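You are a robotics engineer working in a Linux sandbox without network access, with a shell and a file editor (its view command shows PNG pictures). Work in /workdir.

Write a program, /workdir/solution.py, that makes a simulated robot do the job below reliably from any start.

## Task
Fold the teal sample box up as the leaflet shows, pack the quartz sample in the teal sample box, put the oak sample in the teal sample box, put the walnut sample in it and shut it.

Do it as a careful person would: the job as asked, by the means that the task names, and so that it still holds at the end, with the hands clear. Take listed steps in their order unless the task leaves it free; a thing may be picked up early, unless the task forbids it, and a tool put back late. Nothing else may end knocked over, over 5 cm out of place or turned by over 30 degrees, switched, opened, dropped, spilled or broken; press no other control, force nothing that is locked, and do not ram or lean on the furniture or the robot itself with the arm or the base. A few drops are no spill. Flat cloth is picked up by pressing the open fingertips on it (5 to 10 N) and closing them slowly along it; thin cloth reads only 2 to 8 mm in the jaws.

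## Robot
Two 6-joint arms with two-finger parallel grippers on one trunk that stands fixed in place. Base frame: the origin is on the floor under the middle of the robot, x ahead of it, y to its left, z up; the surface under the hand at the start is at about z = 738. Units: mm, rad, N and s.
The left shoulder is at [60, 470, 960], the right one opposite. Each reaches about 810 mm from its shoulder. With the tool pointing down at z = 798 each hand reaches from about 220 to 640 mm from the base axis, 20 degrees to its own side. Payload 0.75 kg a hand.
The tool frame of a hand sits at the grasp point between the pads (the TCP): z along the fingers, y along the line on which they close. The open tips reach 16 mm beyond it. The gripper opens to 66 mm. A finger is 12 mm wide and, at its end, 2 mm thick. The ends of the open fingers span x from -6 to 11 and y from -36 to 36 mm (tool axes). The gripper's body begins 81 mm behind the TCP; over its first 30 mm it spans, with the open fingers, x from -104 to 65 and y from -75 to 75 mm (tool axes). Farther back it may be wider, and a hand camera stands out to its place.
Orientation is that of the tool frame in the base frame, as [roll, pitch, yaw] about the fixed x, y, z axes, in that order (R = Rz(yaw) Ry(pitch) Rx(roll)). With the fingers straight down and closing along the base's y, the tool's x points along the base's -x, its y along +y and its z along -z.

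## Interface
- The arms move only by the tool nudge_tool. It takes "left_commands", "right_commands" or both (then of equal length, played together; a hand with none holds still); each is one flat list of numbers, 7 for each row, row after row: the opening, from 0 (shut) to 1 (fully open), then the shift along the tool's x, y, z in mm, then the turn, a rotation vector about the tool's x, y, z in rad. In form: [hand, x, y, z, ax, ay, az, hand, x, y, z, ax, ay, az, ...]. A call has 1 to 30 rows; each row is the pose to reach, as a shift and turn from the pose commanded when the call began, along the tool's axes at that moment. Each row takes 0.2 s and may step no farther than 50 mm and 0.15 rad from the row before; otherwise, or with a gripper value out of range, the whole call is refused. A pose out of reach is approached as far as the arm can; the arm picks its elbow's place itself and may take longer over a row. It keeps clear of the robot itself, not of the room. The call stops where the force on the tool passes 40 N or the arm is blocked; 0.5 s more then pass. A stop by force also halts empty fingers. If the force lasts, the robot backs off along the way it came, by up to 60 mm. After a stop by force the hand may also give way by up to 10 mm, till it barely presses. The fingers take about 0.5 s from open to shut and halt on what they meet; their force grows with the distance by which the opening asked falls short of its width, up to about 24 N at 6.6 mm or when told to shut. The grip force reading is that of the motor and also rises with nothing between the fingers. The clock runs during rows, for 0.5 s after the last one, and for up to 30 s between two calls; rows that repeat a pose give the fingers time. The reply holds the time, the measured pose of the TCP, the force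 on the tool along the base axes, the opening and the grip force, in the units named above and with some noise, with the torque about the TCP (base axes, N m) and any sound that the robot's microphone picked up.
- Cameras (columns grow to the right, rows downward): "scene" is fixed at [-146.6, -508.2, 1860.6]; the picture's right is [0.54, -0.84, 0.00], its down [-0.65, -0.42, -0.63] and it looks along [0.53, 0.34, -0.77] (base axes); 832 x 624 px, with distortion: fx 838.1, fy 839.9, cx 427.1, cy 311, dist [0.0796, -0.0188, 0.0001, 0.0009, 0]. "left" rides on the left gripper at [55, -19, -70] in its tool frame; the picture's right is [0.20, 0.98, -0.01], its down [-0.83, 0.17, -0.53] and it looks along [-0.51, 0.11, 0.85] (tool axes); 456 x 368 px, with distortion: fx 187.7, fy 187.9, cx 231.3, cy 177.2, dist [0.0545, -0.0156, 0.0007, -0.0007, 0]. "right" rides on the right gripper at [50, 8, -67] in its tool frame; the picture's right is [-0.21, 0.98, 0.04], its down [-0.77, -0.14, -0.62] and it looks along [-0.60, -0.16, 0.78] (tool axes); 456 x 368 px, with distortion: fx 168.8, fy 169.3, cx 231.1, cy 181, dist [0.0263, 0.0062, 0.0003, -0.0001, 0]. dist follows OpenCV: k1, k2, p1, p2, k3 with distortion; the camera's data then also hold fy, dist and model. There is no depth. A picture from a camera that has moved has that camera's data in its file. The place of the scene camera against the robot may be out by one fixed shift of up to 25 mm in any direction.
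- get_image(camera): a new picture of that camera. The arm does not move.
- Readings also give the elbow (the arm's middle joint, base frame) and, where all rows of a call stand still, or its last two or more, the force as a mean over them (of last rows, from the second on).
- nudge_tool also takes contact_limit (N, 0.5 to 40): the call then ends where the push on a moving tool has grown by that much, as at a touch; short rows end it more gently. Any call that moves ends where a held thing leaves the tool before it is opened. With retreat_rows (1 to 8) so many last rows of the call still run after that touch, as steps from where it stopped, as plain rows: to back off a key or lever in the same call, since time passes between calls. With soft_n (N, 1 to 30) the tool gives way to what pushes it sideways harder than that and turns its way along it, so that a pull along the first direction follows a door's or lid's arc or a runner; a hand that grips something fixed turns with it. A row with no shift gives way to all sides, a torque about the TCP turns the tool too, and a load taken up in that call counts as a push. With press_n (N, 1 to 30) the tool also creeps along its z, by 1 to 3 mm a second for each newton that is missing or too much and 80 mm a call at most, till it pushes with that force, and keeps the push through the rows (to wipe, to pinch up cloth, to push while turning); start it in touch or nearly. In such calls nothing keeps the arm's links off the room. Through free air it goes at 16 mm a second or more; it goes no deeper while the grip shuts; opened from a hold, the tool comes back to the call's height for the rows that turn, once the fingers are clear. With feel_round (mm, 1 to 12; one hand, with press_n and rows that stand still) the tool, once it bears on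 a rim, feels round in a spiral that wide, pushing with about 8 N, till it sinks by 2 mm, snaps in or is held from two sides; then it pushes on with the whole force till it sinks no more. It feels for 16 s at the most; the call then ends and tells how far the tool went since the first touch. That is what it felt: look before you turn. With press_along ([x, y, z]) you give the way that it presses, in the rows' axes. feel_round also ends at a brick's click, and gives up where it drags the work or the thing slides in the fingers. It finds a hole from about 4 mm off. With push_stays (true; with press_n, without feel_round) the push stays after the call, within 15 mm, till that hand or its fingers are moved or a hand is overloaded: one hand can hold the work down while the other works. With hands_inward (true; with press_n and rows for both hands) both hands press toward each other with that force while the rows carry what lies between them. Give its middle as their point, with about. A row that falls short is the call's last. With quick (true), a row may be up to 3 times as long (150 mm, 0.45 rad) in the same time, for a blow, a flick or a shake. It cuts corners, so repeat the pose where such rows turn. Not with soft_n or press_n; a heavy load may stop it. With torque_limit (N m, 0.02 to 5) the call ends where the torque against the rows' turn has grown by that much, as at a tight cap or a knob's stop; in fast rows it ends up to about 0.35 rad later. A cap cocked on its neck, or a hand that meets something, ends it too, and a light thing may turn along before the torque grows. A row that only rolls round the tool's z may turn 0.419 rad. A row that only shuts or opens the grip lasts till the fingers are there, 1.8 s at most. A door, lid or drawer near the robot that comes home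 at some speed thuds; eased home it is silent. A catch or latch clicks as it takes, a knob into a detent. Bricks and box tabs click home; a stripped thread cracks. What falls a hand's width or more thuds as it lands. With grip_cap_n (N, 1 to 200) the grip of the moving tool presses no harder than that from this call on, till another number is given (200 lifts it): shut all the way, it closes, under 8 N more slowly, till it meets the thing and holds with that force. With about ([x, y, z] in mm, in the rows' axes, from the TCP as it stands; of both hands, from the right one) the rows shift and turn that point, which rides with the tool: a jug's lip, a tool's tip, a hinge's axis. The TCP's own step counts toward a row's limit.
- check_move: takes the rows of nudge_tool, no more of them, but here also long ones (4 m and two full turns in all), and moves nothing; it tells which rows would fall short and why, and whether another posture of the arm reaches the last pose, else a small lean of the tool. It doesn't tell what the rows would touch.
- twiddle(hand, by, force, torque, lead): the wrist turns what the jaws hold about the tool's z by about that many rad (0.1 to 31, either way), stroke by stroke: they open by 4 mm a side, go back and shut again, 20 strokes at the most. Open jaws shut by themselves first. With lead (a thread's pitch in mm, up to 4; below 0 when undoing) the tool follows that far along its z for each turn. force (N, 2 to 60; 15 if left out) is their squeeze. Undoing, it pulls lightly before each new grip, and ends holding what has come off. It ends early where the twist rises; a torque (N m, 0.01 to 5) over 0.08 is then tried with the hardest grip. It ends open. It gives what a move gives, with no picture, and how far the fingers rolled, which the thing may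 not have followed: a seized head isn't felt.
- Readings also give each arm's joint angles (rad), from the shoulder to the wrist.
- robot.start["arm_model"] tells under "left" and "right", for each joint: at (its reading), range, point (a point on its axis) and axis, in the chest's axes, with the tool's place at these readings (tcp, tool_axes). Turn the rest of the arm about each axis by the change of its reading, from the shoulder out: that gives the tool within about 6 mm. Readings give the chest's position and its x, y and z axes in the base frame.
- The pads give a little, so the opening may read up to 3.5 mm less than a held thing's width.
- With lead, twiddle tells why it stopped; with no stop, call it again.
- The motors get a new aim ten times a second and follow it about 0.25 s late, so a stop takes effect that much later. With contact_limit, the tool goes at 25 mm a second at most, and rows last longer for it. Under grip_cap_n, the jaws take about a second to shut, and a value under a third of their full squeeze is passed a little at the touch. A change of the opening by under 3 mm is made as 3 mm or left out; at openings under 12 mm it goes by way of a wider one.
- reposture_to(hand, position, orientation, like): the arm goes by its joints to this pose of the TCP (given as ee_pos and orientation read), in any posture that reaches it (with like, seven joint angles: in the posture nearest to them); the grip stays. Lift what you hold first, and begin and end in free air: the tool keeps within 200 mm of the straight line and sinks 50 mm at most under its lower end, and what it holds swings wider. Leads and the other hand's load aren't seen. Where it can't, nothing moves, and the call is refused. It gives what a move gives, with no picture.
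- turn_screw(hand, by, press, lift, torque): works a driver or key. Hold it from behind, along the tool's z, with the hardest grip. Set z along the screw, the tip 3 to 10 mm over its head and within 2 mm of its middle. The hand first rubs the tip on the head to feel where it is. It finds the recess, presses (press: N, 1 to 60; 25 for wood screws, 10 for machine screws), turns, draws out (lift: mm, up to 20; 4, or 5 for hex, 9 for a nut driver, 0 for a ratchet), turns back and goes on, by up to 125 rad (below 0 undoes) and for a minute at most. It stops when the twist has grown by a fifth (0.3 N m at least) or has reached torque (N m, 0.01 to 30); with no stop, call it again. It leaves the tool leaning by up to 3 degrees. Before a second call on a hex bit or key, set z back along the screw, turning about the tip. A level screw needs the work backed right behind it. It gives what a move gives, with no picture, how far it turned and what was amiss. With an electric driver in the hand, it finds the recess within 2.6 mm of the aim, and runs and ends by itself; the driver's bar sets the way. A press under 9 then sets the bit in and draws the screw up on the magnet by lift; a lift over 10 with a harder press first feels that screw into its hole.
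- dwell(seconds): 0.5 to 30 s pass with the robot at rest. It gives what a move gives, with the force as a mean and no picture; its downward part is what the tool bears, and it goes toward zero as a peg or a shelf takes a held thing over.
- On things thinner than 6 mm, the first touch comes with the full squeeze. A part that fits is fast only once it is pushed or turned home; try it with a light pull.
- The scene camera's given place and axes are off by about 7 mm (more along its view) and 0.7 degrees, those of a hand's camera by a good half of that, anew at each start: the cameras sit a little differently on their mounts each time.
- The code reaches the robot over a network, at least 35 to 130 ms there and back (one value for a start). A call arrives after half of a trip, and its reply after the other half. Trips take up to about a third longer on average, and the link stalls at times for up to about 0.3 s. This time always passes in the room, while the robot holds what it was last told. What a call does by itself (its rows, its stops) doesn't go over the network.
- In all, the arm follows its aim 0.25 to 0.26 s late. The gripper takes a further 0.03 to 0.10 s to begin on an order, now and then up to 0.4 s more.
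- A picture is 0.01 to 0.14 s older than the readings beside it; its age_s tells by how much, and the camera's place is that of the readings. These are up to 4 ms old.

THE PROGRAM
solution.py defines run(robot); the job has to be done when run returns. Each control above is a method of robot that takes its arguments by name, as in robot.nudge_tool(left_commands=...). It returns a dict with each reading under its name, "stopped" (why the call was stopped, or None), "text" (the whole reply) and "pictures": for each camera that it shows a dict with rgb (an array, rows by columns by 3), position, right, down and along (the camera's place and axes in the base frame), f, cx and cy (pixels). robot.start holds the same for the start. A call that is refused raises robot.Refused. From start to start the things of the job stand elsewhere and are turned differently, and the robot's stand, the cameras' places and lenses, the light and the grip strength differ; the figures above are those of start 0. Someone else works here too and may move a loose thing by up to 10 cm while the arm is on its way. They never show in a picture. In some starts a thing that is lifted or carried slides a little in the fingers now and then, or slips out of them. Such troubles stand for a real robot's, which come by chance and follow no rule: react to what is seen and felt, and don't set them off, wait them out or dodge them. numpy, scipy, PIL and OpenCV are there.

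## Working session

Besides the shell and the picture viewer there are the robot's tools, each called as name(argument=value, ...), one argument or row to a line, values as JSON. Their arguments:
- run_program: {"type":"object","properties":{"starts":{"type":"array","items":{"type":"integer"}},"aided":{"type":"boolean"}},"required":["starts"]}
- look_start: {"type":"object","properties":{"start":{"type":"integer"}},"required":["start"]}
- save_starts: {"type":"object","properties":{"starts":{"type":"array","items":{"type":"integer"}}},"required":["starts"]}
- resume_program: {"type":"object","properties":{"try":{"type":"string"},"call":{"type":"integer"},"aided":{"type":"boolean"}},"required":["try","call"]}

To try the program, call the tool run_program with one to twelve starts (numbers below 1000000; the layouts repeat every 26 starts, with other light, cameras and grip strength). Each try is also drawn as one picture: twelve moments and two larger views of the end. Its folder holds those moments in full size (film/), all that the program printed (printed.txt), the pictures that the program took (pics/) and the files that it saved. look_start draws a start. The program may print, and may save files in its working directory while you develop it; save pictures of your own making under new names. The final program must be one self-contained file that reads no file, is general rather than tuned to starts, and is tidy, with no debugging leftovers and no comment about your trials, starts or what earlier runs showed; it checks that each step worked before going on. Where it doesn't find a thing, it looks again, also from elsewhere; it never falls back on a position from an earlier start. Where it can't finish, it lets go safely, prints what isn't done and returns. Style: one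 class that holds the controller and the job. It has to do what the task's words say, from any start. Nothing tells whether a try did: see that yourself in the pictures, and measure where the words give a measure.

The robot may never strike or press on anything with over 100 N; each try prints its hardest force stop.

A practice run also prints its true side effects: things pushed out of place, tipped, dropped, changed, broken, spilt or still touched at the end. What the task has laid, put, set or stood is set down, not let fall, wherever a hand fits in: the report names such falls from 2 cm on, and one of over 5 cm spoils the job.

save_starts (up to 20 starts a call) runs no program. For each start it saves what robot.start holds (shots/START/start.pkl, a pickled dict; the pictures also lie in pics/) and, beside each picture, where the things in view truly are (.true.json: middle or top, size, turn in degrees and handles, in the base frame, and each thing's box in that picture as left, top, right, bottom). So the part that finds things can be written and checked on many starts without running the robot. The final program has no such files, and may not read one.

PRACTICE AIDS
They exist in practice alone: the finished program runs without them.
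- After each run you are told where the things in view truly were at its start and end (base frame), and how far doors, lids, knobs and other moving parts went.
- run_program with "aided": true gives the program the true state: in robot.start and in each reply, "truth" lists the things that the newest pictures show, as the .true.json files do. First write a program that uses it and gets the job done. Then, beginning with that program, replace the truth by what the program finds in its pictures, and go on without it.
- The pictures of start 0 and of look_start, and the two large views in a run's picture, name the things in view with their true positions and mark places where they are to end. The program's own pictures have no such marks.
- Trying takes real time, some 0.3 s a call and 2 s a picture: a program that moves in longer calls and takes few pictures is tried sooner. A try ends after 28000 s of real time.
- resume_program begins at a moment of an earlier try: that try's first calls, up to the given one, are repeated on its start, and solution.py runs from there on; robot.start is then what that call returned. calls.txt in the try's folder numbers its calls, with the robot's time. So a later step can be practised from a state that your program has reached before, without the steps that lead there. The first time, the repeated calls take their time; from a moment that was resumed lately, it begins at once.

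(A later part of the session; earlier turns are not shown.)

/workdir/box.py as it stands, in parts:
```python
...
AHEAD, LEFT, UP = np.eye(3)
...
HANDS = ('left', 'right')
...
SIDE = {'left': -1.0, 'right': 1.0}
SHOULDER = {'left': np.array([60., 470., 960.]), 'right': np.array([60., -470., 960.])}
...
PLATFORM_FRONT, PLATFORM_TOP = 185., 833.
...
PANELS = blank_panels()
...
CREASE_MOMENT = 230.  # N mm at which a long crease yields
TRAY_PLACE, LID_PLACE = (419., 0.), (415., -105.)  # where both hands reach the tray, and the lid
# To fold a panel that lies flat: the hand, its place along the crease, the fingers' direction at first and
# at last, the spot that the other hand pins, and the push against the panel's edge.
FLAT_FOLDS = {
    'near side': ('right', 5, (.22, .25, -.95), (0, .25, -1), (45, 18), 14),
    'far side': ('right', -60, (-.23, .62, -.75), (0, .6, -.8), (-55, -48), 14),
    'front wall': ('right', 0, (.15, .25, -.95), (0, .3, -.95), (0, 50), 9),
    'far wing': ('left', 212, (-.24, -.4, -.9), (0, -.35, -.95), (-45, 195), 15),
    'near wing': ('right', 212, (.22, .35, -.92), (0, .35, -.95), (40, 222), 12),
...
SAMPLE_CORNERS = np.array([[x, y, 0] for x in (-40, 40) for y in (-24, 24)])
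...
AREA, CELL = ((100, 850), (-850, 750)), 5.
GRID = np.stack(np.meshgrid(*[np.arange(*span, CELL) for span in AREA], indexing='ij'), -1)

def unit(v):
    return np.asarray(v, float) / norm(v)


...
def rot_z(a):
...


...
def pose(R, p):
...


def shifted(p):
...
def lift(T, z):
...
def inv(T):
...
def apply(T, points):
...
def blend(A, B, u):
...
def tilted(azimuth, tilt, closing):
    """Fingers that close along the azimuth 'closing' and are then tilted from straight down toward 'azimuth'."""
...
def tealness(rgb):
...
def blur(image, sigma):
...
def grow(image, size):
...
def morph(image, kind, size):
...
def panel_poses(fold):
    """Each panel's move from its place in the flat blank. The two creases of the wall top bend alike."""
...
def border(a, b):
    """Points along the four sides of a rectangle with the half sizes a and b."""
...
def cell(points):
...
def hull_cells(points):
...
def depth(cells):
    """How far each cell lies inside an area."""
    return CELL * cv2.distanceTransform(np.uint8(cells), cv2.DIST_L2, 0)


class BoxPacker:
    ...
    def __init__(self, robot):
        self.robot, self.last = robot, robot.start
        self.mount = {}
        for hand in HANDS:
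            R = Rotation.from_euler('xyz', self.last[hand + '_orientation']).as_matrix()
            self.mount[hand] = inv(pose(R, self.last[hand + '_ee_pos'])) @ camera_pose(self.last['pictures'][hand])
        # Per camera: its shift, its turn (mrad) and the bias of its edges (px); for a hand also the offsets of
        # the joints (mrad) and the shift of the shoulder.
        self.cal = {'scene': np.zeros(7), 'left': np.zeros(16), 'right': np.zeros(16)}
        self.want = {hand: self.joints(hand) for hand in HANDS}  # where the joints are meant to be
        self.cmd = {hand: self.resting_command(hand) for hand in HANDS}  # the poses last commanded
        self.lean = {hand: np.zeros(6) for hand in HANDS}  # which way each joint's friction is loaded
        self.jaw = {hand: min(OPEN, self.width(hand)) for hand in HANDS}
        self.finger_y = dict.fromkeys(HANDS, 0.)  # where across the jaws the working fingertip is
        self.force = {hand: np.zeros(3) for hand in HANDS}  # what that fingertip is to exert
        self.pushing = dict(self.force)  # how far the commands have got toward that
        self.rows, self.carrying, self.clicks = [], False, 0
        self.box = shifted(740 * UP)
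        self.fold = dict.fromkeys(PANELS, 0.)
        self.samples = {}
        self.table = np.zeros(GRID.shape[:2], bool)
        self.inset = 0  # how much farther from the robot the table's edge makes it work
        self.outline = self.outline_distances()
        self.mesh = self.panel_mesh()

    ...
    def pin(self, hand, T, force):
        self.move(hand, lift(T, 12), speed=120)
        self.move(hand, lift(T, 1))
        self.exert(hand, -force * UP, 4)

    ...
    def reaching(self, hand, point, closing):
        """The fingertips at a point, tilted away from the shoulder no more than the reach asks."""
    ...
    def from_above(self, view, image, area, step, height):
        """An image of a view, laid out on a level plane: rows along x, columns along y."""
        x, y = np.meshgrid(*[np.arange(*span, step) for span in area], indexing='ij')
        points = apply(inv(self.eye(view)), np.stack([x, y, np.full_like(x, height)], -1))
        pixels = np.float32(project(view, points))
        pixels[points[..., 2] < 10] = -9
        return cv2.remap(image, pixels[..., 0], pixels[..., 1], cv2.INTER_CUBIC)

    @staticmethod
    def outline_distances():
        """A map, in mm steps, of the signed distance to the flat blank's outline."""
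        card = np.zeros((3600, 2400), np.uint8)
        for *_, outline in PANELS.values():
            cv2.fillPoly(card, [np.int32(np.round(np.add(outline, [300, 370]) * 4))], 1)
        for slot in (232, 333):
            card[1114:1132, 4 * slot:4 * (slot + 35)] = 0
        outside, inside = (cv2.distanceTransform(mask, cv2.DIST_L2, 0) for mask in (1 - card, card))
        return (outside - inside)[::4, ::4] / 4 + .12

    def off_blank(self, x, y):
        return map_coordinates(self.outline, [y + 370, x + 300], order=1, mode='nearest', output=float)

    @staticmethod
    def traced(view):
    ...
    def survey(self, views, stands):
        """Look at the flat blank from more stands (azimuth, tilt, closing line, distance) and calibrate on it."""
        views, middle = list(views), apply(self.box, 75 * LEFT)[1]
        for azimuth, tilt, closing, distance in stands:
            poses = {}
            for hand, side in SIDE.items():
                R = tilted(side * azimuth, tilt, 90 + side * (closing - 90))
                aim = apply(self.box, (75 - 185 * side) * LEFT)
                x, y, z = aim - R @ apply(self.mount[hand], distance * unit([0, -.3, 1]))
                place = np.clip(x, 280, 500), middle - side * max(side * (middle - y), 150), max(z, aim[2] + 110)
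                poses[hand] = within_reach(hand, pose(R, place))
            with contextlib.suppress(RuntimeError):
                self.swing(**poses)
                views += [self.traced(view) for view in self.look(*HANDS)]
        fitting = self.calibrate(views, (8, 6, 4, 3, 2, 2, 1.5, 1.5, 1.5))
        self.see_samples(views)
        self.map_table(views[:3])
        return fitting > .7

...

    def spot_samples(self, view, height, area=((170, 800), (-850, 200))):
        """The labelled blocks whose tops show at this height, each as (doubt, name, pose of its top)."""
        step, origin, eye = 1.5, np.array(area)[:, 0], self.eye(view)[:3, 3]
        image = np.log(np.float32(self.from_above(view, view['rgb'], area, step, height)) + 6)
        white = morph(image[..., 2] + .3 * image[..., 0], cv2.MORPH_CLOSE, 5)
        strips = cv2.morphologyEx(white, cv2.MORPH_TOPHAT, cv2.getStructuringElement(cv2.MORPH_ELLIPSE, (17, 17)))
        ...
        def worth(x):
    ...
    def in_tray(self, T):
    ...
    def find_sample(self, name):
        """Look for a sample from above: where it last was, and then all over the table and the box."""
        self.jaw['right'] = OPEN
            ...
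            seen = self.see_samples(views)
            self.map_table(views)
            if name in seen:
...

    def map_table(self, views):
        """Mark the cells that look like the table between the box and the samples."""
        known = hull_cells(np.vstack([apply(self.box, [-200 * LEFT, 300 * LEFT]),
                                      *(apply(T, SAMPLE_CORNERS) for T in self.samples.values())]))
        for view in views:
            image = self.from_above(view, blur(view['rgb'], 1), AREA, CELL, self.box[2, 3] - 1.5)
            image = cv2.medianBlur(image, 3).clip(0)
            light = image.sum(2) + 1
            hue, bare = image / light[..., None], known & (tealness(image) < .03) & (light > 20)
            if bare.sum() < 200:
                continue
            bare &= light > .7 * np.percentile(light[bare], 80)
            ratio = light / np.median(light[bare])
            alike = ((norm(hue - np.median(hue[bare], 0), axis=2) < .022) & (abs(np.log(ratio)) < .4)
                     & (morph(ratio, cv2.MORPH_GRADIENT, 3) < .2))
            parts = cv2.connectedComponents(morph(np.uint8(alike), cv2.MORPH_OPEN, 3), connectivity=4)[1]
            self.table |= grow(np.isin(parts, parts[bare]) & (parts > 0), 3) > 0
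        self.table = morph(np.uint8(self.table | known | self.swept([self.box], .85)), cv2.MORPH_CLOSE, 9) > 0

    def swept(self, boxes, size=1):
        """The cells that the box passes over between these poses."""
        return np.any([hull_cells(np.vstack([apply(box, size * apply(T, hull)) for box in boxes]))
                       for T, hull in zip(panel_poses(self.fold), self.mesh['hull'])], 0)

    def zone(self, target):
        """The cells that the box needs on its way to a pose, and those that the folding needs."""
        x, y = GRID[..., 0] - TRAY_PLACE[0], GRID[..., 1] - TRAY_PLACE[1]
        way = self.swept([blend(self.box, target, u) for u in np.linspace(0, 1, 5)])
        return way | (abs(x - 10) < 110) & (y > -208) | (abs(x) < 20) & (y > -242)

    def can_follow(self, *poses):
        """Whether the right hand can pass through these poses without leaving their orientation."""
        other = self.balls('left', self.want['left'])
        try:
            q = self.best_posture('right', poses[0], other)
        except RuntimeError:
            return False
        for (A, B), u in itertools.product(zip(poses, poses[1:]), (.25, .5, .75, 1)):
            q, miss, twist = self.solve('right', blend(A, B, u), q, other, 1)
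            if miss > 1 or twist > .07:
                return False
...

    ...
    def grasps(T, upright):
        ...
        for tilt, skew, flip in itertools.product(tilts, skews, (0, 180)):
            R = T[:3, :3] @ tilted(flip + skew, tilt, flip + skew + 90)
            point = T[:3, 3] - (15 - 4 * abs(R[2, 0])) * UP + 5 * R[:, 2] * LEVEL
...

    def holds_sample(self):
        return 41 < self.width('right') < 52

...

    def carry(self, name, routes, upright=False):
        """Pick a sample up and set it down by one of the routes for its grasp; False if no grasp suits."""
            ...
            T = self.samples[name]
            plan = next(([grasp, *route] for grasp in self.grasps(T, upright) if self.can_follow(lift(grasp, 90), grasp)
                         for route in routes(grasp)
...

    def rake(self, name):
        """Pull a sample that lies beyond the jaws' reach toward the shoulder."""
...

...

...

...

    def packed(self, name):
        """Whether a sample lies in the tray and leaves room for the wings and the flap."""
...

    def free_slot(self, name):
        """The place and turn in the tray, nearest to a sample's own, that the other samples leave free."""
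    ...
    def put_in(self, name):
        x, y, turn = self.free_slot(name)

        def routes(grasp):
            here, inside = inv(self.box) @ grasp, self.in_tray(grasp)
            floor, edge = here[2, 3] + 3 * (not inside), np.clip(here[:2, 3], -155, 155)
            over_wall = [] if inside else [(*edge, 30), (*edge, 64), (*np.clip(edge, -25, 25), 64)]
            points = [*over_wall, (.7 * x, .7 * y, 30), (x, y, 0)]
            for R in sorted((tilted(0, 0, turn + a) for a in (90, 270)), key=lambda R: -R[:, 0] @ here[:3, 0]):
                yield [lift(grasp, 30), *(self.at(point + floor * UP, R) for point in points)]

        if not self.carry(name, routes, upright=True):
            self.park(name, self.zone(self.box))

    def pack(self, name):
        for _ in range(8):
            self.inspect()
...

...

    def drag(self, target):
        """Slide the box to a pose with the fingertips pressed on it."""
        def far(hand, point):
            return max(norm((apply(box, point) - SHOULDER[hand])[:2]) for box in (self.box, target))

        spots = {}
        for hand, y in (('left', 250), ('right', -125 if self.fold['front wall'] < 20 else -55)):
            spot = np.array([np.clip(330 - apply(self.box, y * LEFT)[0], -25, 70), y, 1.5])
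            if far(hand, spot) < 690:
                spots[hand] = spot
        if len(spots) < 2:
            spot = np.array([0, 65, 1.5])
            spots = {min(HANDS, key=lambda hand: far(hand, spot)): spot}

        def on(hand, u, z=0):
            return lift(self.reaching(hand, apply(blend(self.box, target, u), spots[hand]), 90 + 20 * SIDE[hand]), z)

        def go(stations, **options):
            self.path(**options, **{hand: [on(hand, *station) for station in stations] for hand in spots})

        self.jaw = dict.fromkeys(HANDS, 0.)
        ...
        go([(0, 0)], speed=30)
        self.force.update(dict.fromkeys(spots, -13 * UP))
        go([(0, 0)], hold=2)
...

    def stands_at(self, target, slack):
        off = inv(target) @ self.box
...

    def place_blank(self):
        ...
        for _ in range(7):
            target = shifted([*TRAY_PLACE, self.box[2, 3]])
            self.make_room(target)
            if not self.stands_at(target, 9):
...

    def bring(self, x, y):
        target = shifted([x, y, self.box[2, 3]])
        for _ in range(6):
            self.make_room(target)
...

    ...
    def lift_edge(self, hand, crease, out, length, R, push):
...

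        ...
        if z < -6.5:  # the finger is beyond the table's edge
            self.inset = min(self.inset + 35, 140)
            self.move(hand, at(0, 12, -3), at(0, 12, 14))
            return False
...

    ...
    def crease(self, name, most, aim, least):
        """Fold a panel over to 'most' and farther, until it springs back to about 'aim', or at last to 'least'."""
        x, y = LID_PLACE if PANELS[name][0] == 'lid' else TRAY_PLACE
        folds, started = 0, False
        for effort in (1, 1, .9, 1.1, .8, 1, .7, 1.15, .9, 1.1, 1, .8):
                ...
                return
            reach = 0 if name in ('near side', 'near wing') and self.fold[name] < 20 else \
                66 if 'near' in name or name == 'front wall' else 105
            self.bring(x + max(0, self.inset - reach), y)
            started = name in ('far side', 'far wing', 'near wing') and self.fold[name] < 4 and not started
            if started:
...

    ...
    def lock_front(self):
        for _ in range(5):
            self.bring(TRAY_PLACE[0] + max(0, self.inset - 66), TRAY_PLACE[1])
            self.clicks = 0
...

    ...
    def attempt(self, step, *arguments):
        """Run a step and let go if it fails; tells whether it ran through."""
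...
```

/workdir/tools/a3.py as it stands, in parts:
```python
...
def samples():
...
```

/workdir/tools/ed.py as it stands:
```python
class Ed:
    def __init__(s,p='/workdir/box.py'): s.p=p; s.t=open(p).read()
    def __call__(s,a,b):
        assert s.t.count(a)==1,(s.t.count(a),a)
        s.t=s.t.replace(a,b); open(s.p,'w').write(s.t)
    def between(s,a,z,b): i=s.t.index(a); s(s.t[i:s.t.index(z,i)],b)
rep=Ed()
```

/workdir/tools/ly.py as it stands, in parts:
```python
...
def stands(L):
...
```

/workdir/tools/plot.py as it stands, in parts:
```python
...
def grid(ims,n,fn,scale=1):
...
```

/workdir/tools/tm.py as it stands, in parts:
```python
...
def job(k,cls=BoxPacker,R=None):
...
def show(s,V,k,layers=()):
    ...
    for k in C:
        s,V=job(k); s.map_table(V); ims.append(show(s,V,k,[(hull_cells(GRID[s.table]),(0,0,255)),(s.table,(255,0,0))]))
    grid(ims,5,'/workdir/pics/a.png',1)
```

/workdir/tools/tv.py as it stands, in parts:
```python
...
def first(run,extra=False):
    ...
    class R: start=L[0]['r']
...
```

View /workdir/pics/a.png

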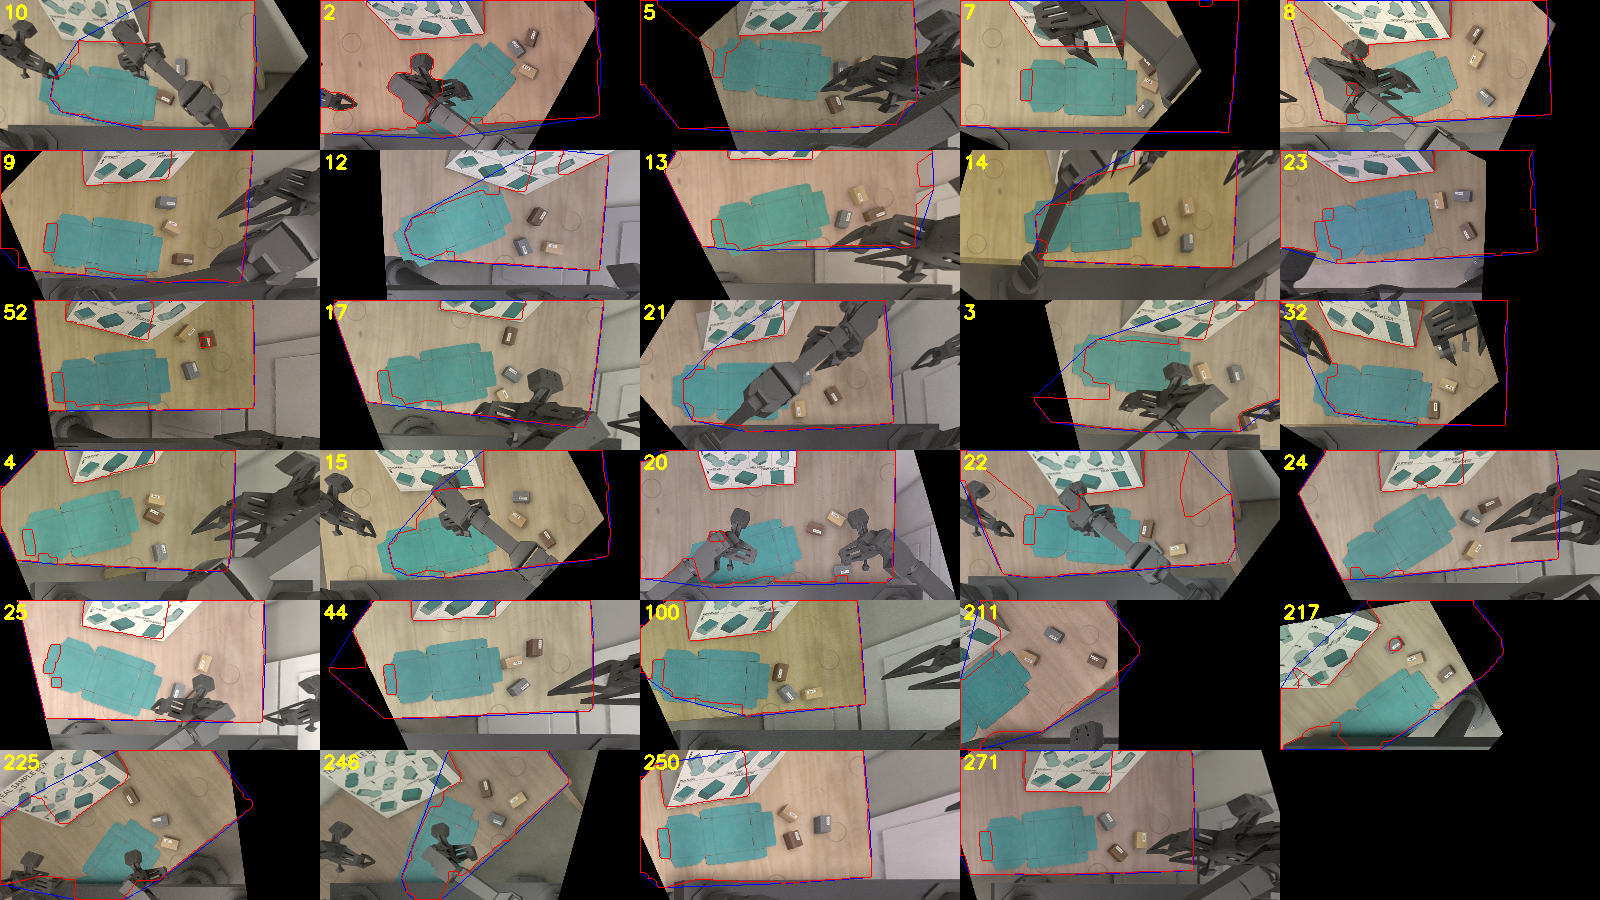

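```bash
cd /workdir/tools; cat > /tmp/e4.py <<'EOF'
from ed import rep
rep("""TRAY_PLACE, LID_PLACE = (419., 0.), (415., -105.)  # where both hands reach the tray, and the lid
""","""TRAY_HOME, LID_HOME = (419., 0.), (415., -105.)  # where both hands best reach the tray, and the lid
# The spots of the box frame that the table has to bear: at all times, and for each panel's fold.
FOOTING = {'base': [(-50, -45), (0, -82)], 'near side': [(-160, 5)], 'near wing': [(-145, 212)],
           'near front ear': [(-91, 25), (-72, -92)], 'near back ear': [(-91, -25)],
           'front wall': [(0, -224), (-72, -92)], 'inner wall': [(-72, -92)]}
# The spots near which nothing may stand: the blank's far corners, and the left hand's place behind the lid.
ELBOW_ROOM = [(143, -153), (143, 0), (143, 152), (128, 307), (100, 400), (100, 500)]
""")
rep("""def unit(v):""","""DISTANCE = {hand: norm(GRID - SHOULDER[hand][:2], axis=2) for hand in HANDS}


def unit(v):""")
rep(""", -1)


DISTANCE""",""", -1)
DISTANCE""")
rep('''    """How far each cell lies inside an area."""
    return CELL * cv2.distanceTransform(np.uint8(cells), cv2.DIST_L2, 0)
''','''    """How far each cell lies inside an area; below zero outside it."""
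    inside, outside = (cv2.distanceTransform(np.uint8(mask), cv2.DIST_L2, 0).clip(0, 200) for mask in (cells, ~cells))
    return CELL * (inside - outside)


def read(grid, points):
    index = cell(points)
    return grid[index[..., 0], index[..., 1]]


def best_cell(worth):
    return GRID[np.unravel_index(worth.argmax(), worth.shape)]
''')
rep("""        self.table = np.zeros(GRID.shape[:2], bool)
        self.inset = 0  # how much farther from the robot the table's edge makes it work
""","""        # Cells that were seen as bare table, that the job's things have lain on, and where a finger felt no table.
        self.bare, self.covered, self.void = np.zeros((3, *GRID.shape[:2]), bool)
""")
rep("area=((170, 800), (-850, 200))","area=((170, 800), (-850, 330))")
rep.between('    def map_table(self, views):','    def can_follow',
'''    def map_table(self, views):
        """Mark the cells that look like the table round the box and the samples."""
        things = np.any([self.swept([self.box]),
                         *(hull_cells(apply(T, SAMPLE_CORNERS)) for T in self.samples.values())], 0)
        self.covered = self.covered | things
        for view in views:
            image = self.from_above(view, blur(view['rgb'], 1), AREA, CELL, self.box[2, 3] - 1.5)
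            image = cv2.medianBlur(image, 3).clip(0)
            light = image.sum(2) + 1
            hue, around = image / light[..., None], (grow(things, 17) > things) & (tealness(image) < 0) & (light > 20)
            if around.sum() < 200:
                continue
            around &= light > .7 * np.percentile(light[around], 80)
            ratio = light / np.median(light[around])
            alike = ((norm(hue - np.median(hue[around], 0), axis=2) < .022) & (abs(np.log(ratio)) < .4)
                     & (morph(ratio, cv2.MORPH_GRADIENT, 3) < .2))
            parts = cv2.connectedComponents(morph(np.uint8(alike), cv2.MORPH_OPEN, 3), connectivity=4)[1]
            self.bare = self.bare | np.isin(parts, parts[around]) & (parts > 0)

    def table(self):
        """The cells of the table, and those of them on which no strange thing stands."""
        whole = hull_cells(GRID[self.bare if self.bare.any() else self.covered]) & ~self.void
        return whole, whole & (morph(np.uint8(self.bare | self.covered), cv2.MORPH_CLOSE, 11) > 0)

    def swept(self, boxes):
        """The cells that the box passes over between these poses."""
        return np.any([hull_cells(np.vstack([apply(box @ T, hull) for box in boxes]))
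                       for T, hull in zip(panel_poses(self.fold), self.mesh['hull'])], 0)

    def place_for(self, name):
        """The pose for folding a panel: as near to its home as the table and what stands on it allow."""
        x, y = LID_HOME if 'lid' in (name, PANELS[name][0]) else TRAY_HOME
        borne = FOOTING['base'] + FOOTING.get(name, []) * (name not in FLAT_FOLDS or int(self.fold[name] < 20))
        whole, free = self.table()
        moves = np.array(list(itertools.product(range(0, 141, 5), range(-40, 61, 5), range(-30, 81, 10))))
        poses = np.array([pose(rot_z(a / 180), [x + u, v, self.box[2, 3]]) @ shifted(y * LEFT) for u, v, a in moves])

        def short(cells, spots, margin):
            points = np.array(spots) @ poses[:, :2, :2].transpose(0, 2, 1) + poses[:, None, :2, 3]
            return (margin - read(depth(cells), points).min(1)).clip(0)

        unborne = short(whole, borne, 10)
        best = np.argmin(norm(moves, axis=1) + 6 * unborne + 2 * short(free | ~whole, ELBOW_ROOM, 25))
        if unborne[best] > 25:
            raise RuntimeError('the table has no place for the box that both hands reach')
        return poses[best]

    def zone(self, target):
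        """The cells that the box needs on its way to a pose, and those that the folds to come will need."""
        cells = self.swept([blend(self.box, target, u) for u in np.linspace(0, 1, 5)])
        cells |= hull_cells(apply(self.place_for('lid'), border(108, 103).reshape(-1, 3)))
        if self.fold['front wall'] < 20:
            place = self.place_for('front wall')
            cells |= hull_cells(apply(place, border(95, 208).reshape(-1, 3)))
            cells |= hull_cells(apply(place, border(20, 242).reshape(-1, 3)))
        return cells

    def room(self, name, zone):
        """For each cell, how much room a sample would have to spare there."""
        others = [norm(GRID - T[:2, 3], axis=2) - 100 for other, T in self.samples.items() if other != name]
        return np.min([depth(~zone) - 55, depth(self.table()[1]) - 35, GRID[..., 0] - 285, *others], 0)

''')
rep.between('''    @staticmethod
    def grasps(T, upright):''','            R = T[:3, :3] @ tilted(flip + skew','''    @staticmethod
    def grasps(T, most):
        """Hand poses that close across a sample's width and tilt by no more than 'most', the straightest first."""
        found = []
        tilts = [tilt for tilt in (0, 10, -10, 20, -20, 30, -30, 39, -39, 47, -47) if abs(tilt) <= most]
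        for tilt, skew, flip in itertools.product(tilts, (0, 18, -18) if most > 20 else (0,), (0, 180)):
''')
rep('''    def holds_sample(self):''','''    @staticmethod
    def set_downs(grasp, spot, lengthwise):
        """Hand poses, leaning toward the shoulder if at all, that lay a grasped sample along a line at a spot."""
        a = np.arctan2(lengthwise[1], lengthwise[0]) - np.arctan2(grasp[1, 0], grasp[0, 0])
        turns = [rot_z(turn) @ grasp[:3, :3] for turn in sorted((a, a + np.pi), key=np.cos, reverse=True)]
        return [pose(R, [*spot, grasp[2, 3]]) for R in turns if R[:2, 2] @ (spot - SHOULDER['right'][:2]) > -1]

    def holds_sample(self):''')
rep("def carry(self, name, routes, upright=False):","def carry(self, name, routes, tilt):")
rep("for grasp in self.grasps(T, upright) if","for grasp in self.grasps(T, tilt) if")
rep.between('    def rake(self, name):','    def packed(self, name):',
'''    def fetch(self, name):
        """Slide a sample that the right jaws cannot grasp toward them, with the hand that reaches it."""
        top = self.samples[name][:3, 3]
        hand = 'right' if read(DISTANCE['right'], top) < 730 else 'left'
        room = self.room(name, self.swept([self.box]))
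        way = np.min([read(room, top[:2] + u * (GRID - top[:2])) + 30 * (1 - u) for u in (.25, .5, .75, 1)], 0)
        spot = best_cell(5 * np.minimum(way, 720 - DISTANCE[hand]).clip(None, 0) - DISTANCE['right'].clip(560)
                         - .2 * norm(GRID - top[:2], axis=2))
        self.slide({hand: lambda u: top + u * np.r_[spot - top[:2], 0]}, 11)
        self.find_sample(name)

    def park(self, name, zone):
        """Set a sample down on a free spot of the table, outside the zone and within reach."""
        far = DISTANCE['right']
        room = np.min([self.room(name, zone), 650 - far, far - 260], 0)
        spot = best_cell(room.clip(None, 20) - .3 * (far - 540).clip(0)
                         - .04 * norm(GRID - self.samples[name][:2, 3], axis=2) + 2 * room.clip(None, 0))
        if read(room, spot) < -8:
            raise RuntimeError('there is no room on the table')

        def routes(grasp):
            height = 64 if self.in_tray(grasp) else 30
            for end in self.set_downs(grasp, spot, spot - SHOULDER['right'][:2]):
                yield [lift(grasp, height), lift(end, height), end]

        if not self.carry(name, routes, 47):
            self.fetch(name)

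    def make_room(self, target):
        """Move the samples out of the way that the box takes to a pose, and within the right hand's reach."""
        for _ in range(14):
            zone = self.zone(target)
            loose = [(read(DISTANCE['right'], T[:3, 3]), read(depth(~zone), T[:3, 3]), name)
                     for name, T in self.samples.items() if not self.in_tray(T)]
            name = next((name for far, clear, name in sorted(loose) if clear < 46 or far > 715), None)
            if name is None:
                return
            if not self.attempt(self.park, name, zone):
                self.find_sample(name)
        raise RuntimeError('a sample stays in the way')

''')
rep.between('''        x, y, turn = self.free_slot(name)
''','    def pack(self, name):','''        x, y, turn = self.free_slot(name)
        slot = self.box @ pose(rot_z(np.radians(turn)), [x, y, 0])

        def routes(grasp):
            here, inside = inv(self.box) @ grasp, self.in_tray(grasp)
            floor, edge = here[2, 3] + 3 * (not inside), np.clip(here[:2, 3], -155, 155)
            over_wall = [] if inside else [(*edge, 30), (*edge, 64), (*np.clip(edge, -25, 25), 64)]
            points = apply(self.box, np.add([*over_wall, (.7 * x, .7 * y, 30), (x, y, 0)], floor * UP))
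            for end in self.set_downs(grasp, slot[:2, 3], slot[:2, 0]):
                yield [lift(grasp, 30), *(pose(end[:3, :3], point) for point in points)]

        if not self.carry(name, routes, 20):
            self.park(name, self.zone(self.box))

''')
rep.between('    def drag(self, target):','        def go(stations','''    def slide(self, ways, force):
        """Press fingertips on a thing and slide it; each hand's way gives its point for a share from 0 to 1."""
        def on(hand, u, z=0):
            return lift(self.reaching(hand, ways[hand](u), 90 + 20 * SIDE[hand]), z)

''')
i=rep.t.index('        def go(stations'); j=rep.t.index('    def stands_at'); old=rep.t[i:j]
rep(old,old.replace('spots','ways').replace('-13 * UP','-force * UP')+'''    def drag(self, target):
        """Slide the box to a pose, with both hands where both reach it."""
        def far(hand, point):
            return max(norm((apply(box, point) - SHOULDER[hand])[:2]) for box in (self.box, target))

        def way(spot):
            return lambda u: apply(blend(self.box, target, u), spot)

        spots = {}
        for hand, y in (('left', 60), ('left', 175), ('left', 250),
                        ('right', -125 if self.fold['front wall'] < 20 else -55)):
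            spot = np.array([np.clip(330 - apply(self.box, y * LEFT)[0], -25, 70), y, 1.5])
            if far(hand, spot) < 690 and apply(self.box, spot)[0] > PLATFORM_FRONT + 80:
                spots[hand] = spot
        if len(spots) < 2:
            spot = np.array([np.clip(300 - apply(self.box, 65 * LEFT)[0], 0, 70), 65, 1.5])
            spots = {min(HANDS, key=lambda hand: far(hand, spot)): spot}
        self.slide({hand: way(spot) for hand, spot in spots.items()}, 13)

''')
rep("""            target = shifted([*TRAY_PLACE, self.box[2, 3]])
""","""            target = self.place_for('near side')
""")
rep("""    def bring(self, x, y):
        target = shifted([x, y, self.box[2, 3]])
""","""    def bring(self, name):
        target = self.place_for(name)
""")
rep("self.map_table(views[:3])","self.map_table(views)")
rep("""            self.inset = min(self.inset + 35, 140)
""","""            self.void = self.void | ((GRID - apply(self.box, crease + length * out)[:2]) @ (self.box[:2, :3] @ out) > -15)
""")
rep("""        x, y = LID_PLACE if PANELS[name][0] == 'lid' else TRAY_PLACE
""","")
rep.between("            reach = 0 if name in ('near side'","            started = name in","            self.bring(name)\n")
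rep("self.bring(TRAY_PLACE[0] + max(0, self.inset - 66), TRAY_PLACE[1])","self.bring('inner wall')")
EOF
PYTHONPATH=. python3 /tmp/e4.py; sed -i "s/ims.append(show(s,V,k,\[(hull_cells(GRID\[s.table\]),(0,0,255)),(s.table,(255,0,0))\]))/ims.append(show(s,V,k,zip(s.table(),[(0,0,255),(255,0,0)])))/" tm.py; python3 tm.py
```

```text
(no output)
```

View /workdir/pics/a.png

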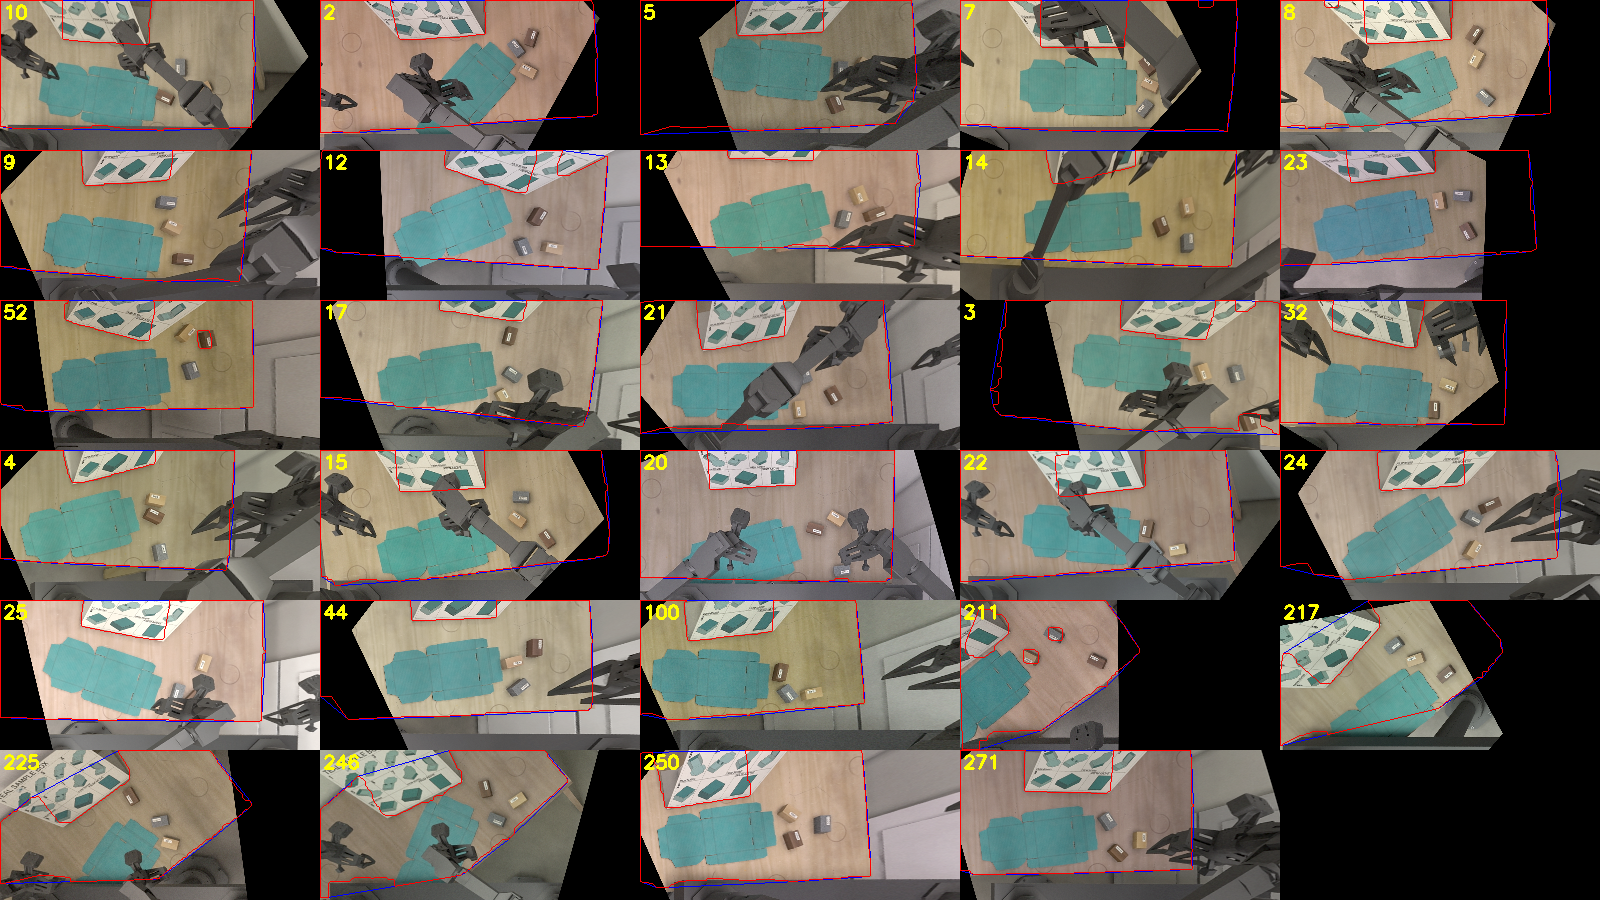

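```bash
cd /workdir/tools; cat > /tmp/e5.py <<'EOF'
from ed import rep
rep("""        self.bare, self.covered, self.void = np.zeros((3, *GRID.shape[:2]), bool)
""","""        self.bare, self.covered, self.void = np.zeros((3, *GRID.shape[:2]), bool)
        self.strange = np.zeros(GRID.shape[:2])  # how many more views show something else than show table
""")
rep.between("""            ratio = light / np.median(light[around])
""","    def swept(",'''            ratio, tinge = light / np.median(light[around]), norm(hue - np.median(hue[around], 0), axis=2)
            alike = (tinge < .022) & (abs(np.log(ratio)) < .4) & (morph(ratio, cv2.MORPH_GRADIENT, 3) < .2)
            parts = cv2.connectedComponents(morph(np.uint8(alike), cv2.MORPH_OPEN, 3), connectivity=4)[1]
            self.bare = self.bare | np.isin(parts, parts[around]) & (parts > 0)
            self.strange = self.strange + ((tinge > .022) & (ratio > .8) & (tealness(image) < .1)) - alike

    def table(self):
        """The cells of the table, and those of them on which something strange stands."""
        whole = hull_cells(GRID[self.bare if self.bare.any() else self.covered]) & ~self.void
        taken = morph(np.uint8((self.strange > 0) & whole & ~self.covered), cv2.MORPH_CLOSE, 13)
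        return whole, morph(taken, cv2.MORPH_OPEN, 7) > 0

''')
rep("""        whole, free = self.table()
""","""        whole, taken = self.table()
""")
rep("short(free | ~whole, ELBOW_ROOM, 25)","short(~taken, ELBOW_ROOM, 25)")
rep("""        return np.min([depth(~zone) - 55, depth(self.table()[1]) - 35, GRID[..., 0] - 285, *others], 0)
""","""        whole, taken = self.table()
        sure = whole & (morph(np.uint8(self.bare | self.covered), cv2.MORPH_CLOSE, 11) > 0)
        return np.min([depth(~zone) - 55, depth(~taken) - 80, depth(sure) - 35, GRID[..., 0] - 285, *others], 0)
""")
EOF
PYTHONPATH=. python3 /tmp/e5.py; cat > /tmp/t.py <<'EOF'
from tm import *
ims=[]
for k in C:
    s,V=job(k); s.map_table(V); o=f'{k}:'
    for n in ('near side','far side','near front ear','front wall','inner wall','near back ear','far wing','near wing'):
        try: T=s.place_for(n)
        except RuntimeError: o+=f' {SHORT[n]} none'; continue
        h=LID_HOME if 'wing' in n else TRAY_HOME
        if norm(T[:2,3]-h)>1 or T[1,0]: o+=' %s(%.0f,%.0f,%.0f)'%(SHORT[n],*(T[:2,3]-h),np.degrees(np.arcsin(T[1,0])))
    print(o)
    ims.append(show(s,V,k,zip(s.table(),[(0,0,255),(255,0,0)])))
grid(ims,5,'/workdir/pics/a.png',1)
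EOF
PYTHONPATH=. python3 /tmp/t.py
```

```text
Traceback (most recent call last):
  File "/tmp/t.py", line 1, in <module>
    from tm import *
  File "/workdir/tools/tm.py", line 1, in <module>
    from tv import *
  File "/workdir/tools/tv.py", line 3, in <module>
    from dev2 import *
  File "/workdir/dev2.py", line 3, in <module>
    import box
  File "/workdir/box.py", line 15, in <module>
    import cv2
ModuleNotFoundError: No module named 'cv2'
```

View /workdir/pics/a.png

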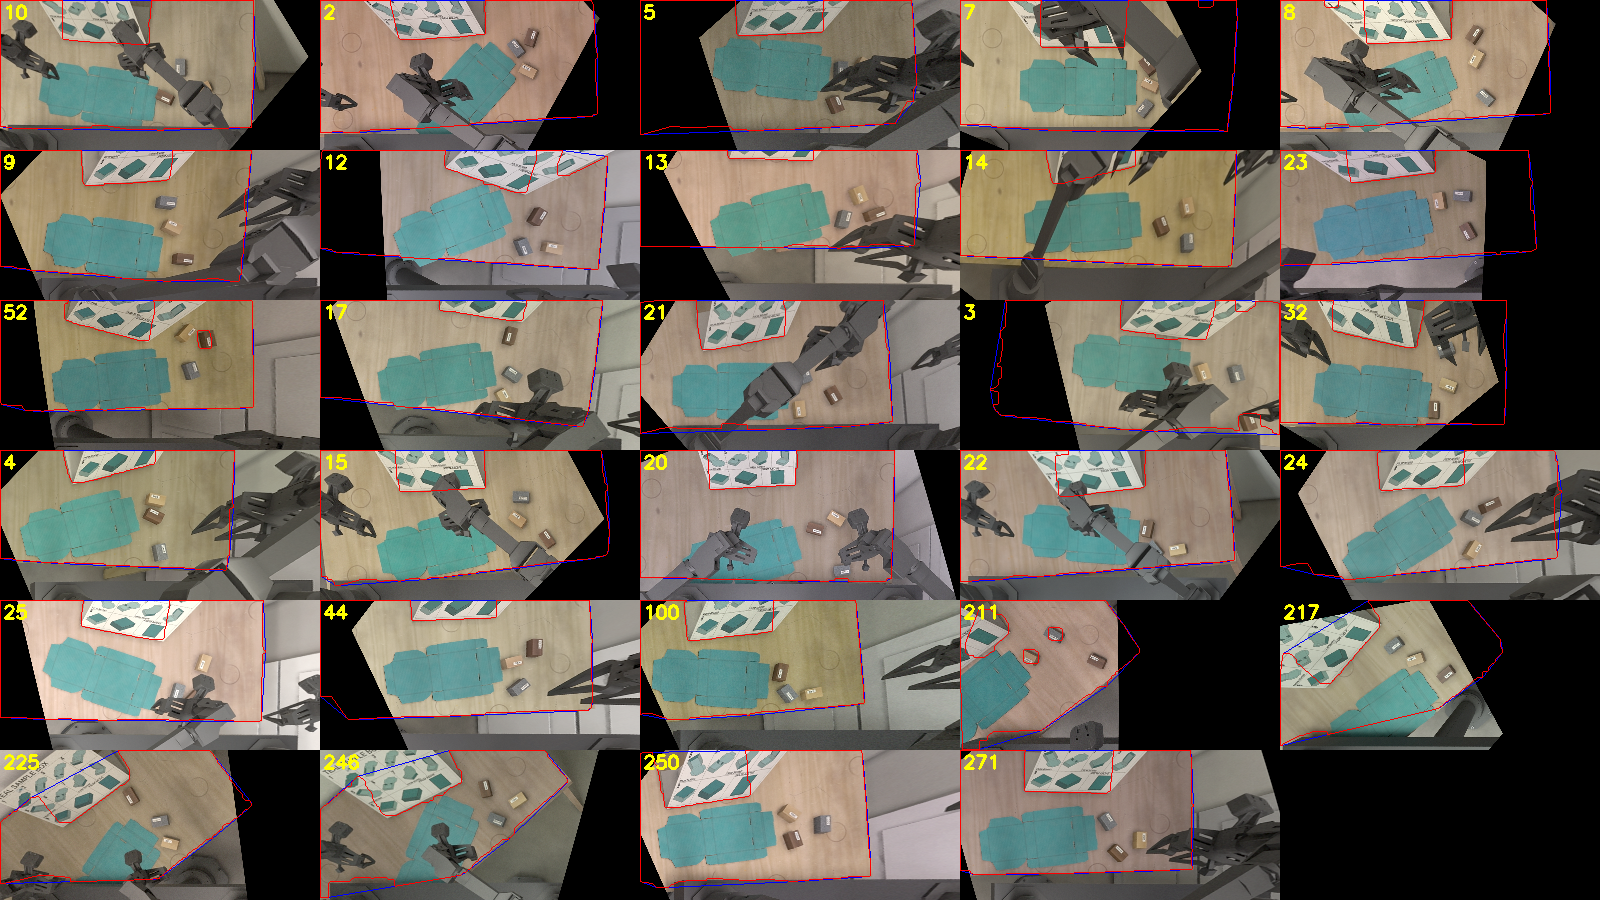

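```bash
cd /workdir/tools; cp /tmp/t.py pl.py; python3 pl.py
```

```text
10:
2:
5: Rw(5,0,0) Lw(5,0,0)
7: Rw(6,0,3) Lw(6,0,3)
8:
9:
12: Ls(35,0,0) Lw(3,-4,-6)
13: Ls(100,-5,0) Lfe(35,0,0) fw(10,0,3) iw(10,0,3) Lbe(30,0,0) Lw(58,1,-10)
14: Ls(30,0,0) Lw(-2,1,-6)
23: Ls(50,15,3) Rs(0,10,3) Lfe(0,10,3) fw(0,10,3) iw(0,10,3) Lbe(0,10,3) Rw(0,-10,0) Lw(3,1,-6)
52: Ls(45,-15,-3) Lw(3,1,-6)
17: Ls(20,0,0) Lw(-2,1,-6)
21:
3:
32:
4: Ls(5,25,3) Rs(0,25,3) Lfe(0,25,3) fw(0,25,3) iw(0,25,3) Lbe(0,25,3)
15:
20:
22:
24:
25:
44: Ls(15,0,0)
100: Ls(35,0,3) Lw(4,0,-3)
211: Ls(140,25,-10) Rs(55,60,19) Lfe(100,60,25) fw(95,60,25) iw(100,60,25) Lbe(90,60,25) Rw(150,70,25) Lw(170,58,22)
217: Ls(45,10,19) Rs(0,-25,13) Lfe(0,0,16) fw(0,0,16) iw(0,0,16) Lbe(0,-25,13) Rw(17,6,6) Lw(16,5,3)
225: Ls(0,-10,10) Rs(0,-10,10) Lfe(0,-10,10) fw(0,-10,10) iw(0,-10,10) Lbe(0,-10,10) Rw(17,-4,10) Lw(17,-4,10)
246: Ls(5,5,6) Rs(0,0,6) Lfe(0,0,6) fw(0,0,6) iw(0,0,6) Lbe(0,0,6) Rw(12,1,6) Lw(12,1,6)
250: Ls(0,0,3) Rs(0,0,3) Lfe(0,0,3) fw(0,0,3) iw(0,0,3) Lbe(0,0,3)
271: Ls(0,-20,-3) Rs(0,-20,-3) Lfe(0,-20,-3) fw(0,-20,-3) iw(0,-20,-3) Lbe(0,-20,-3)
```

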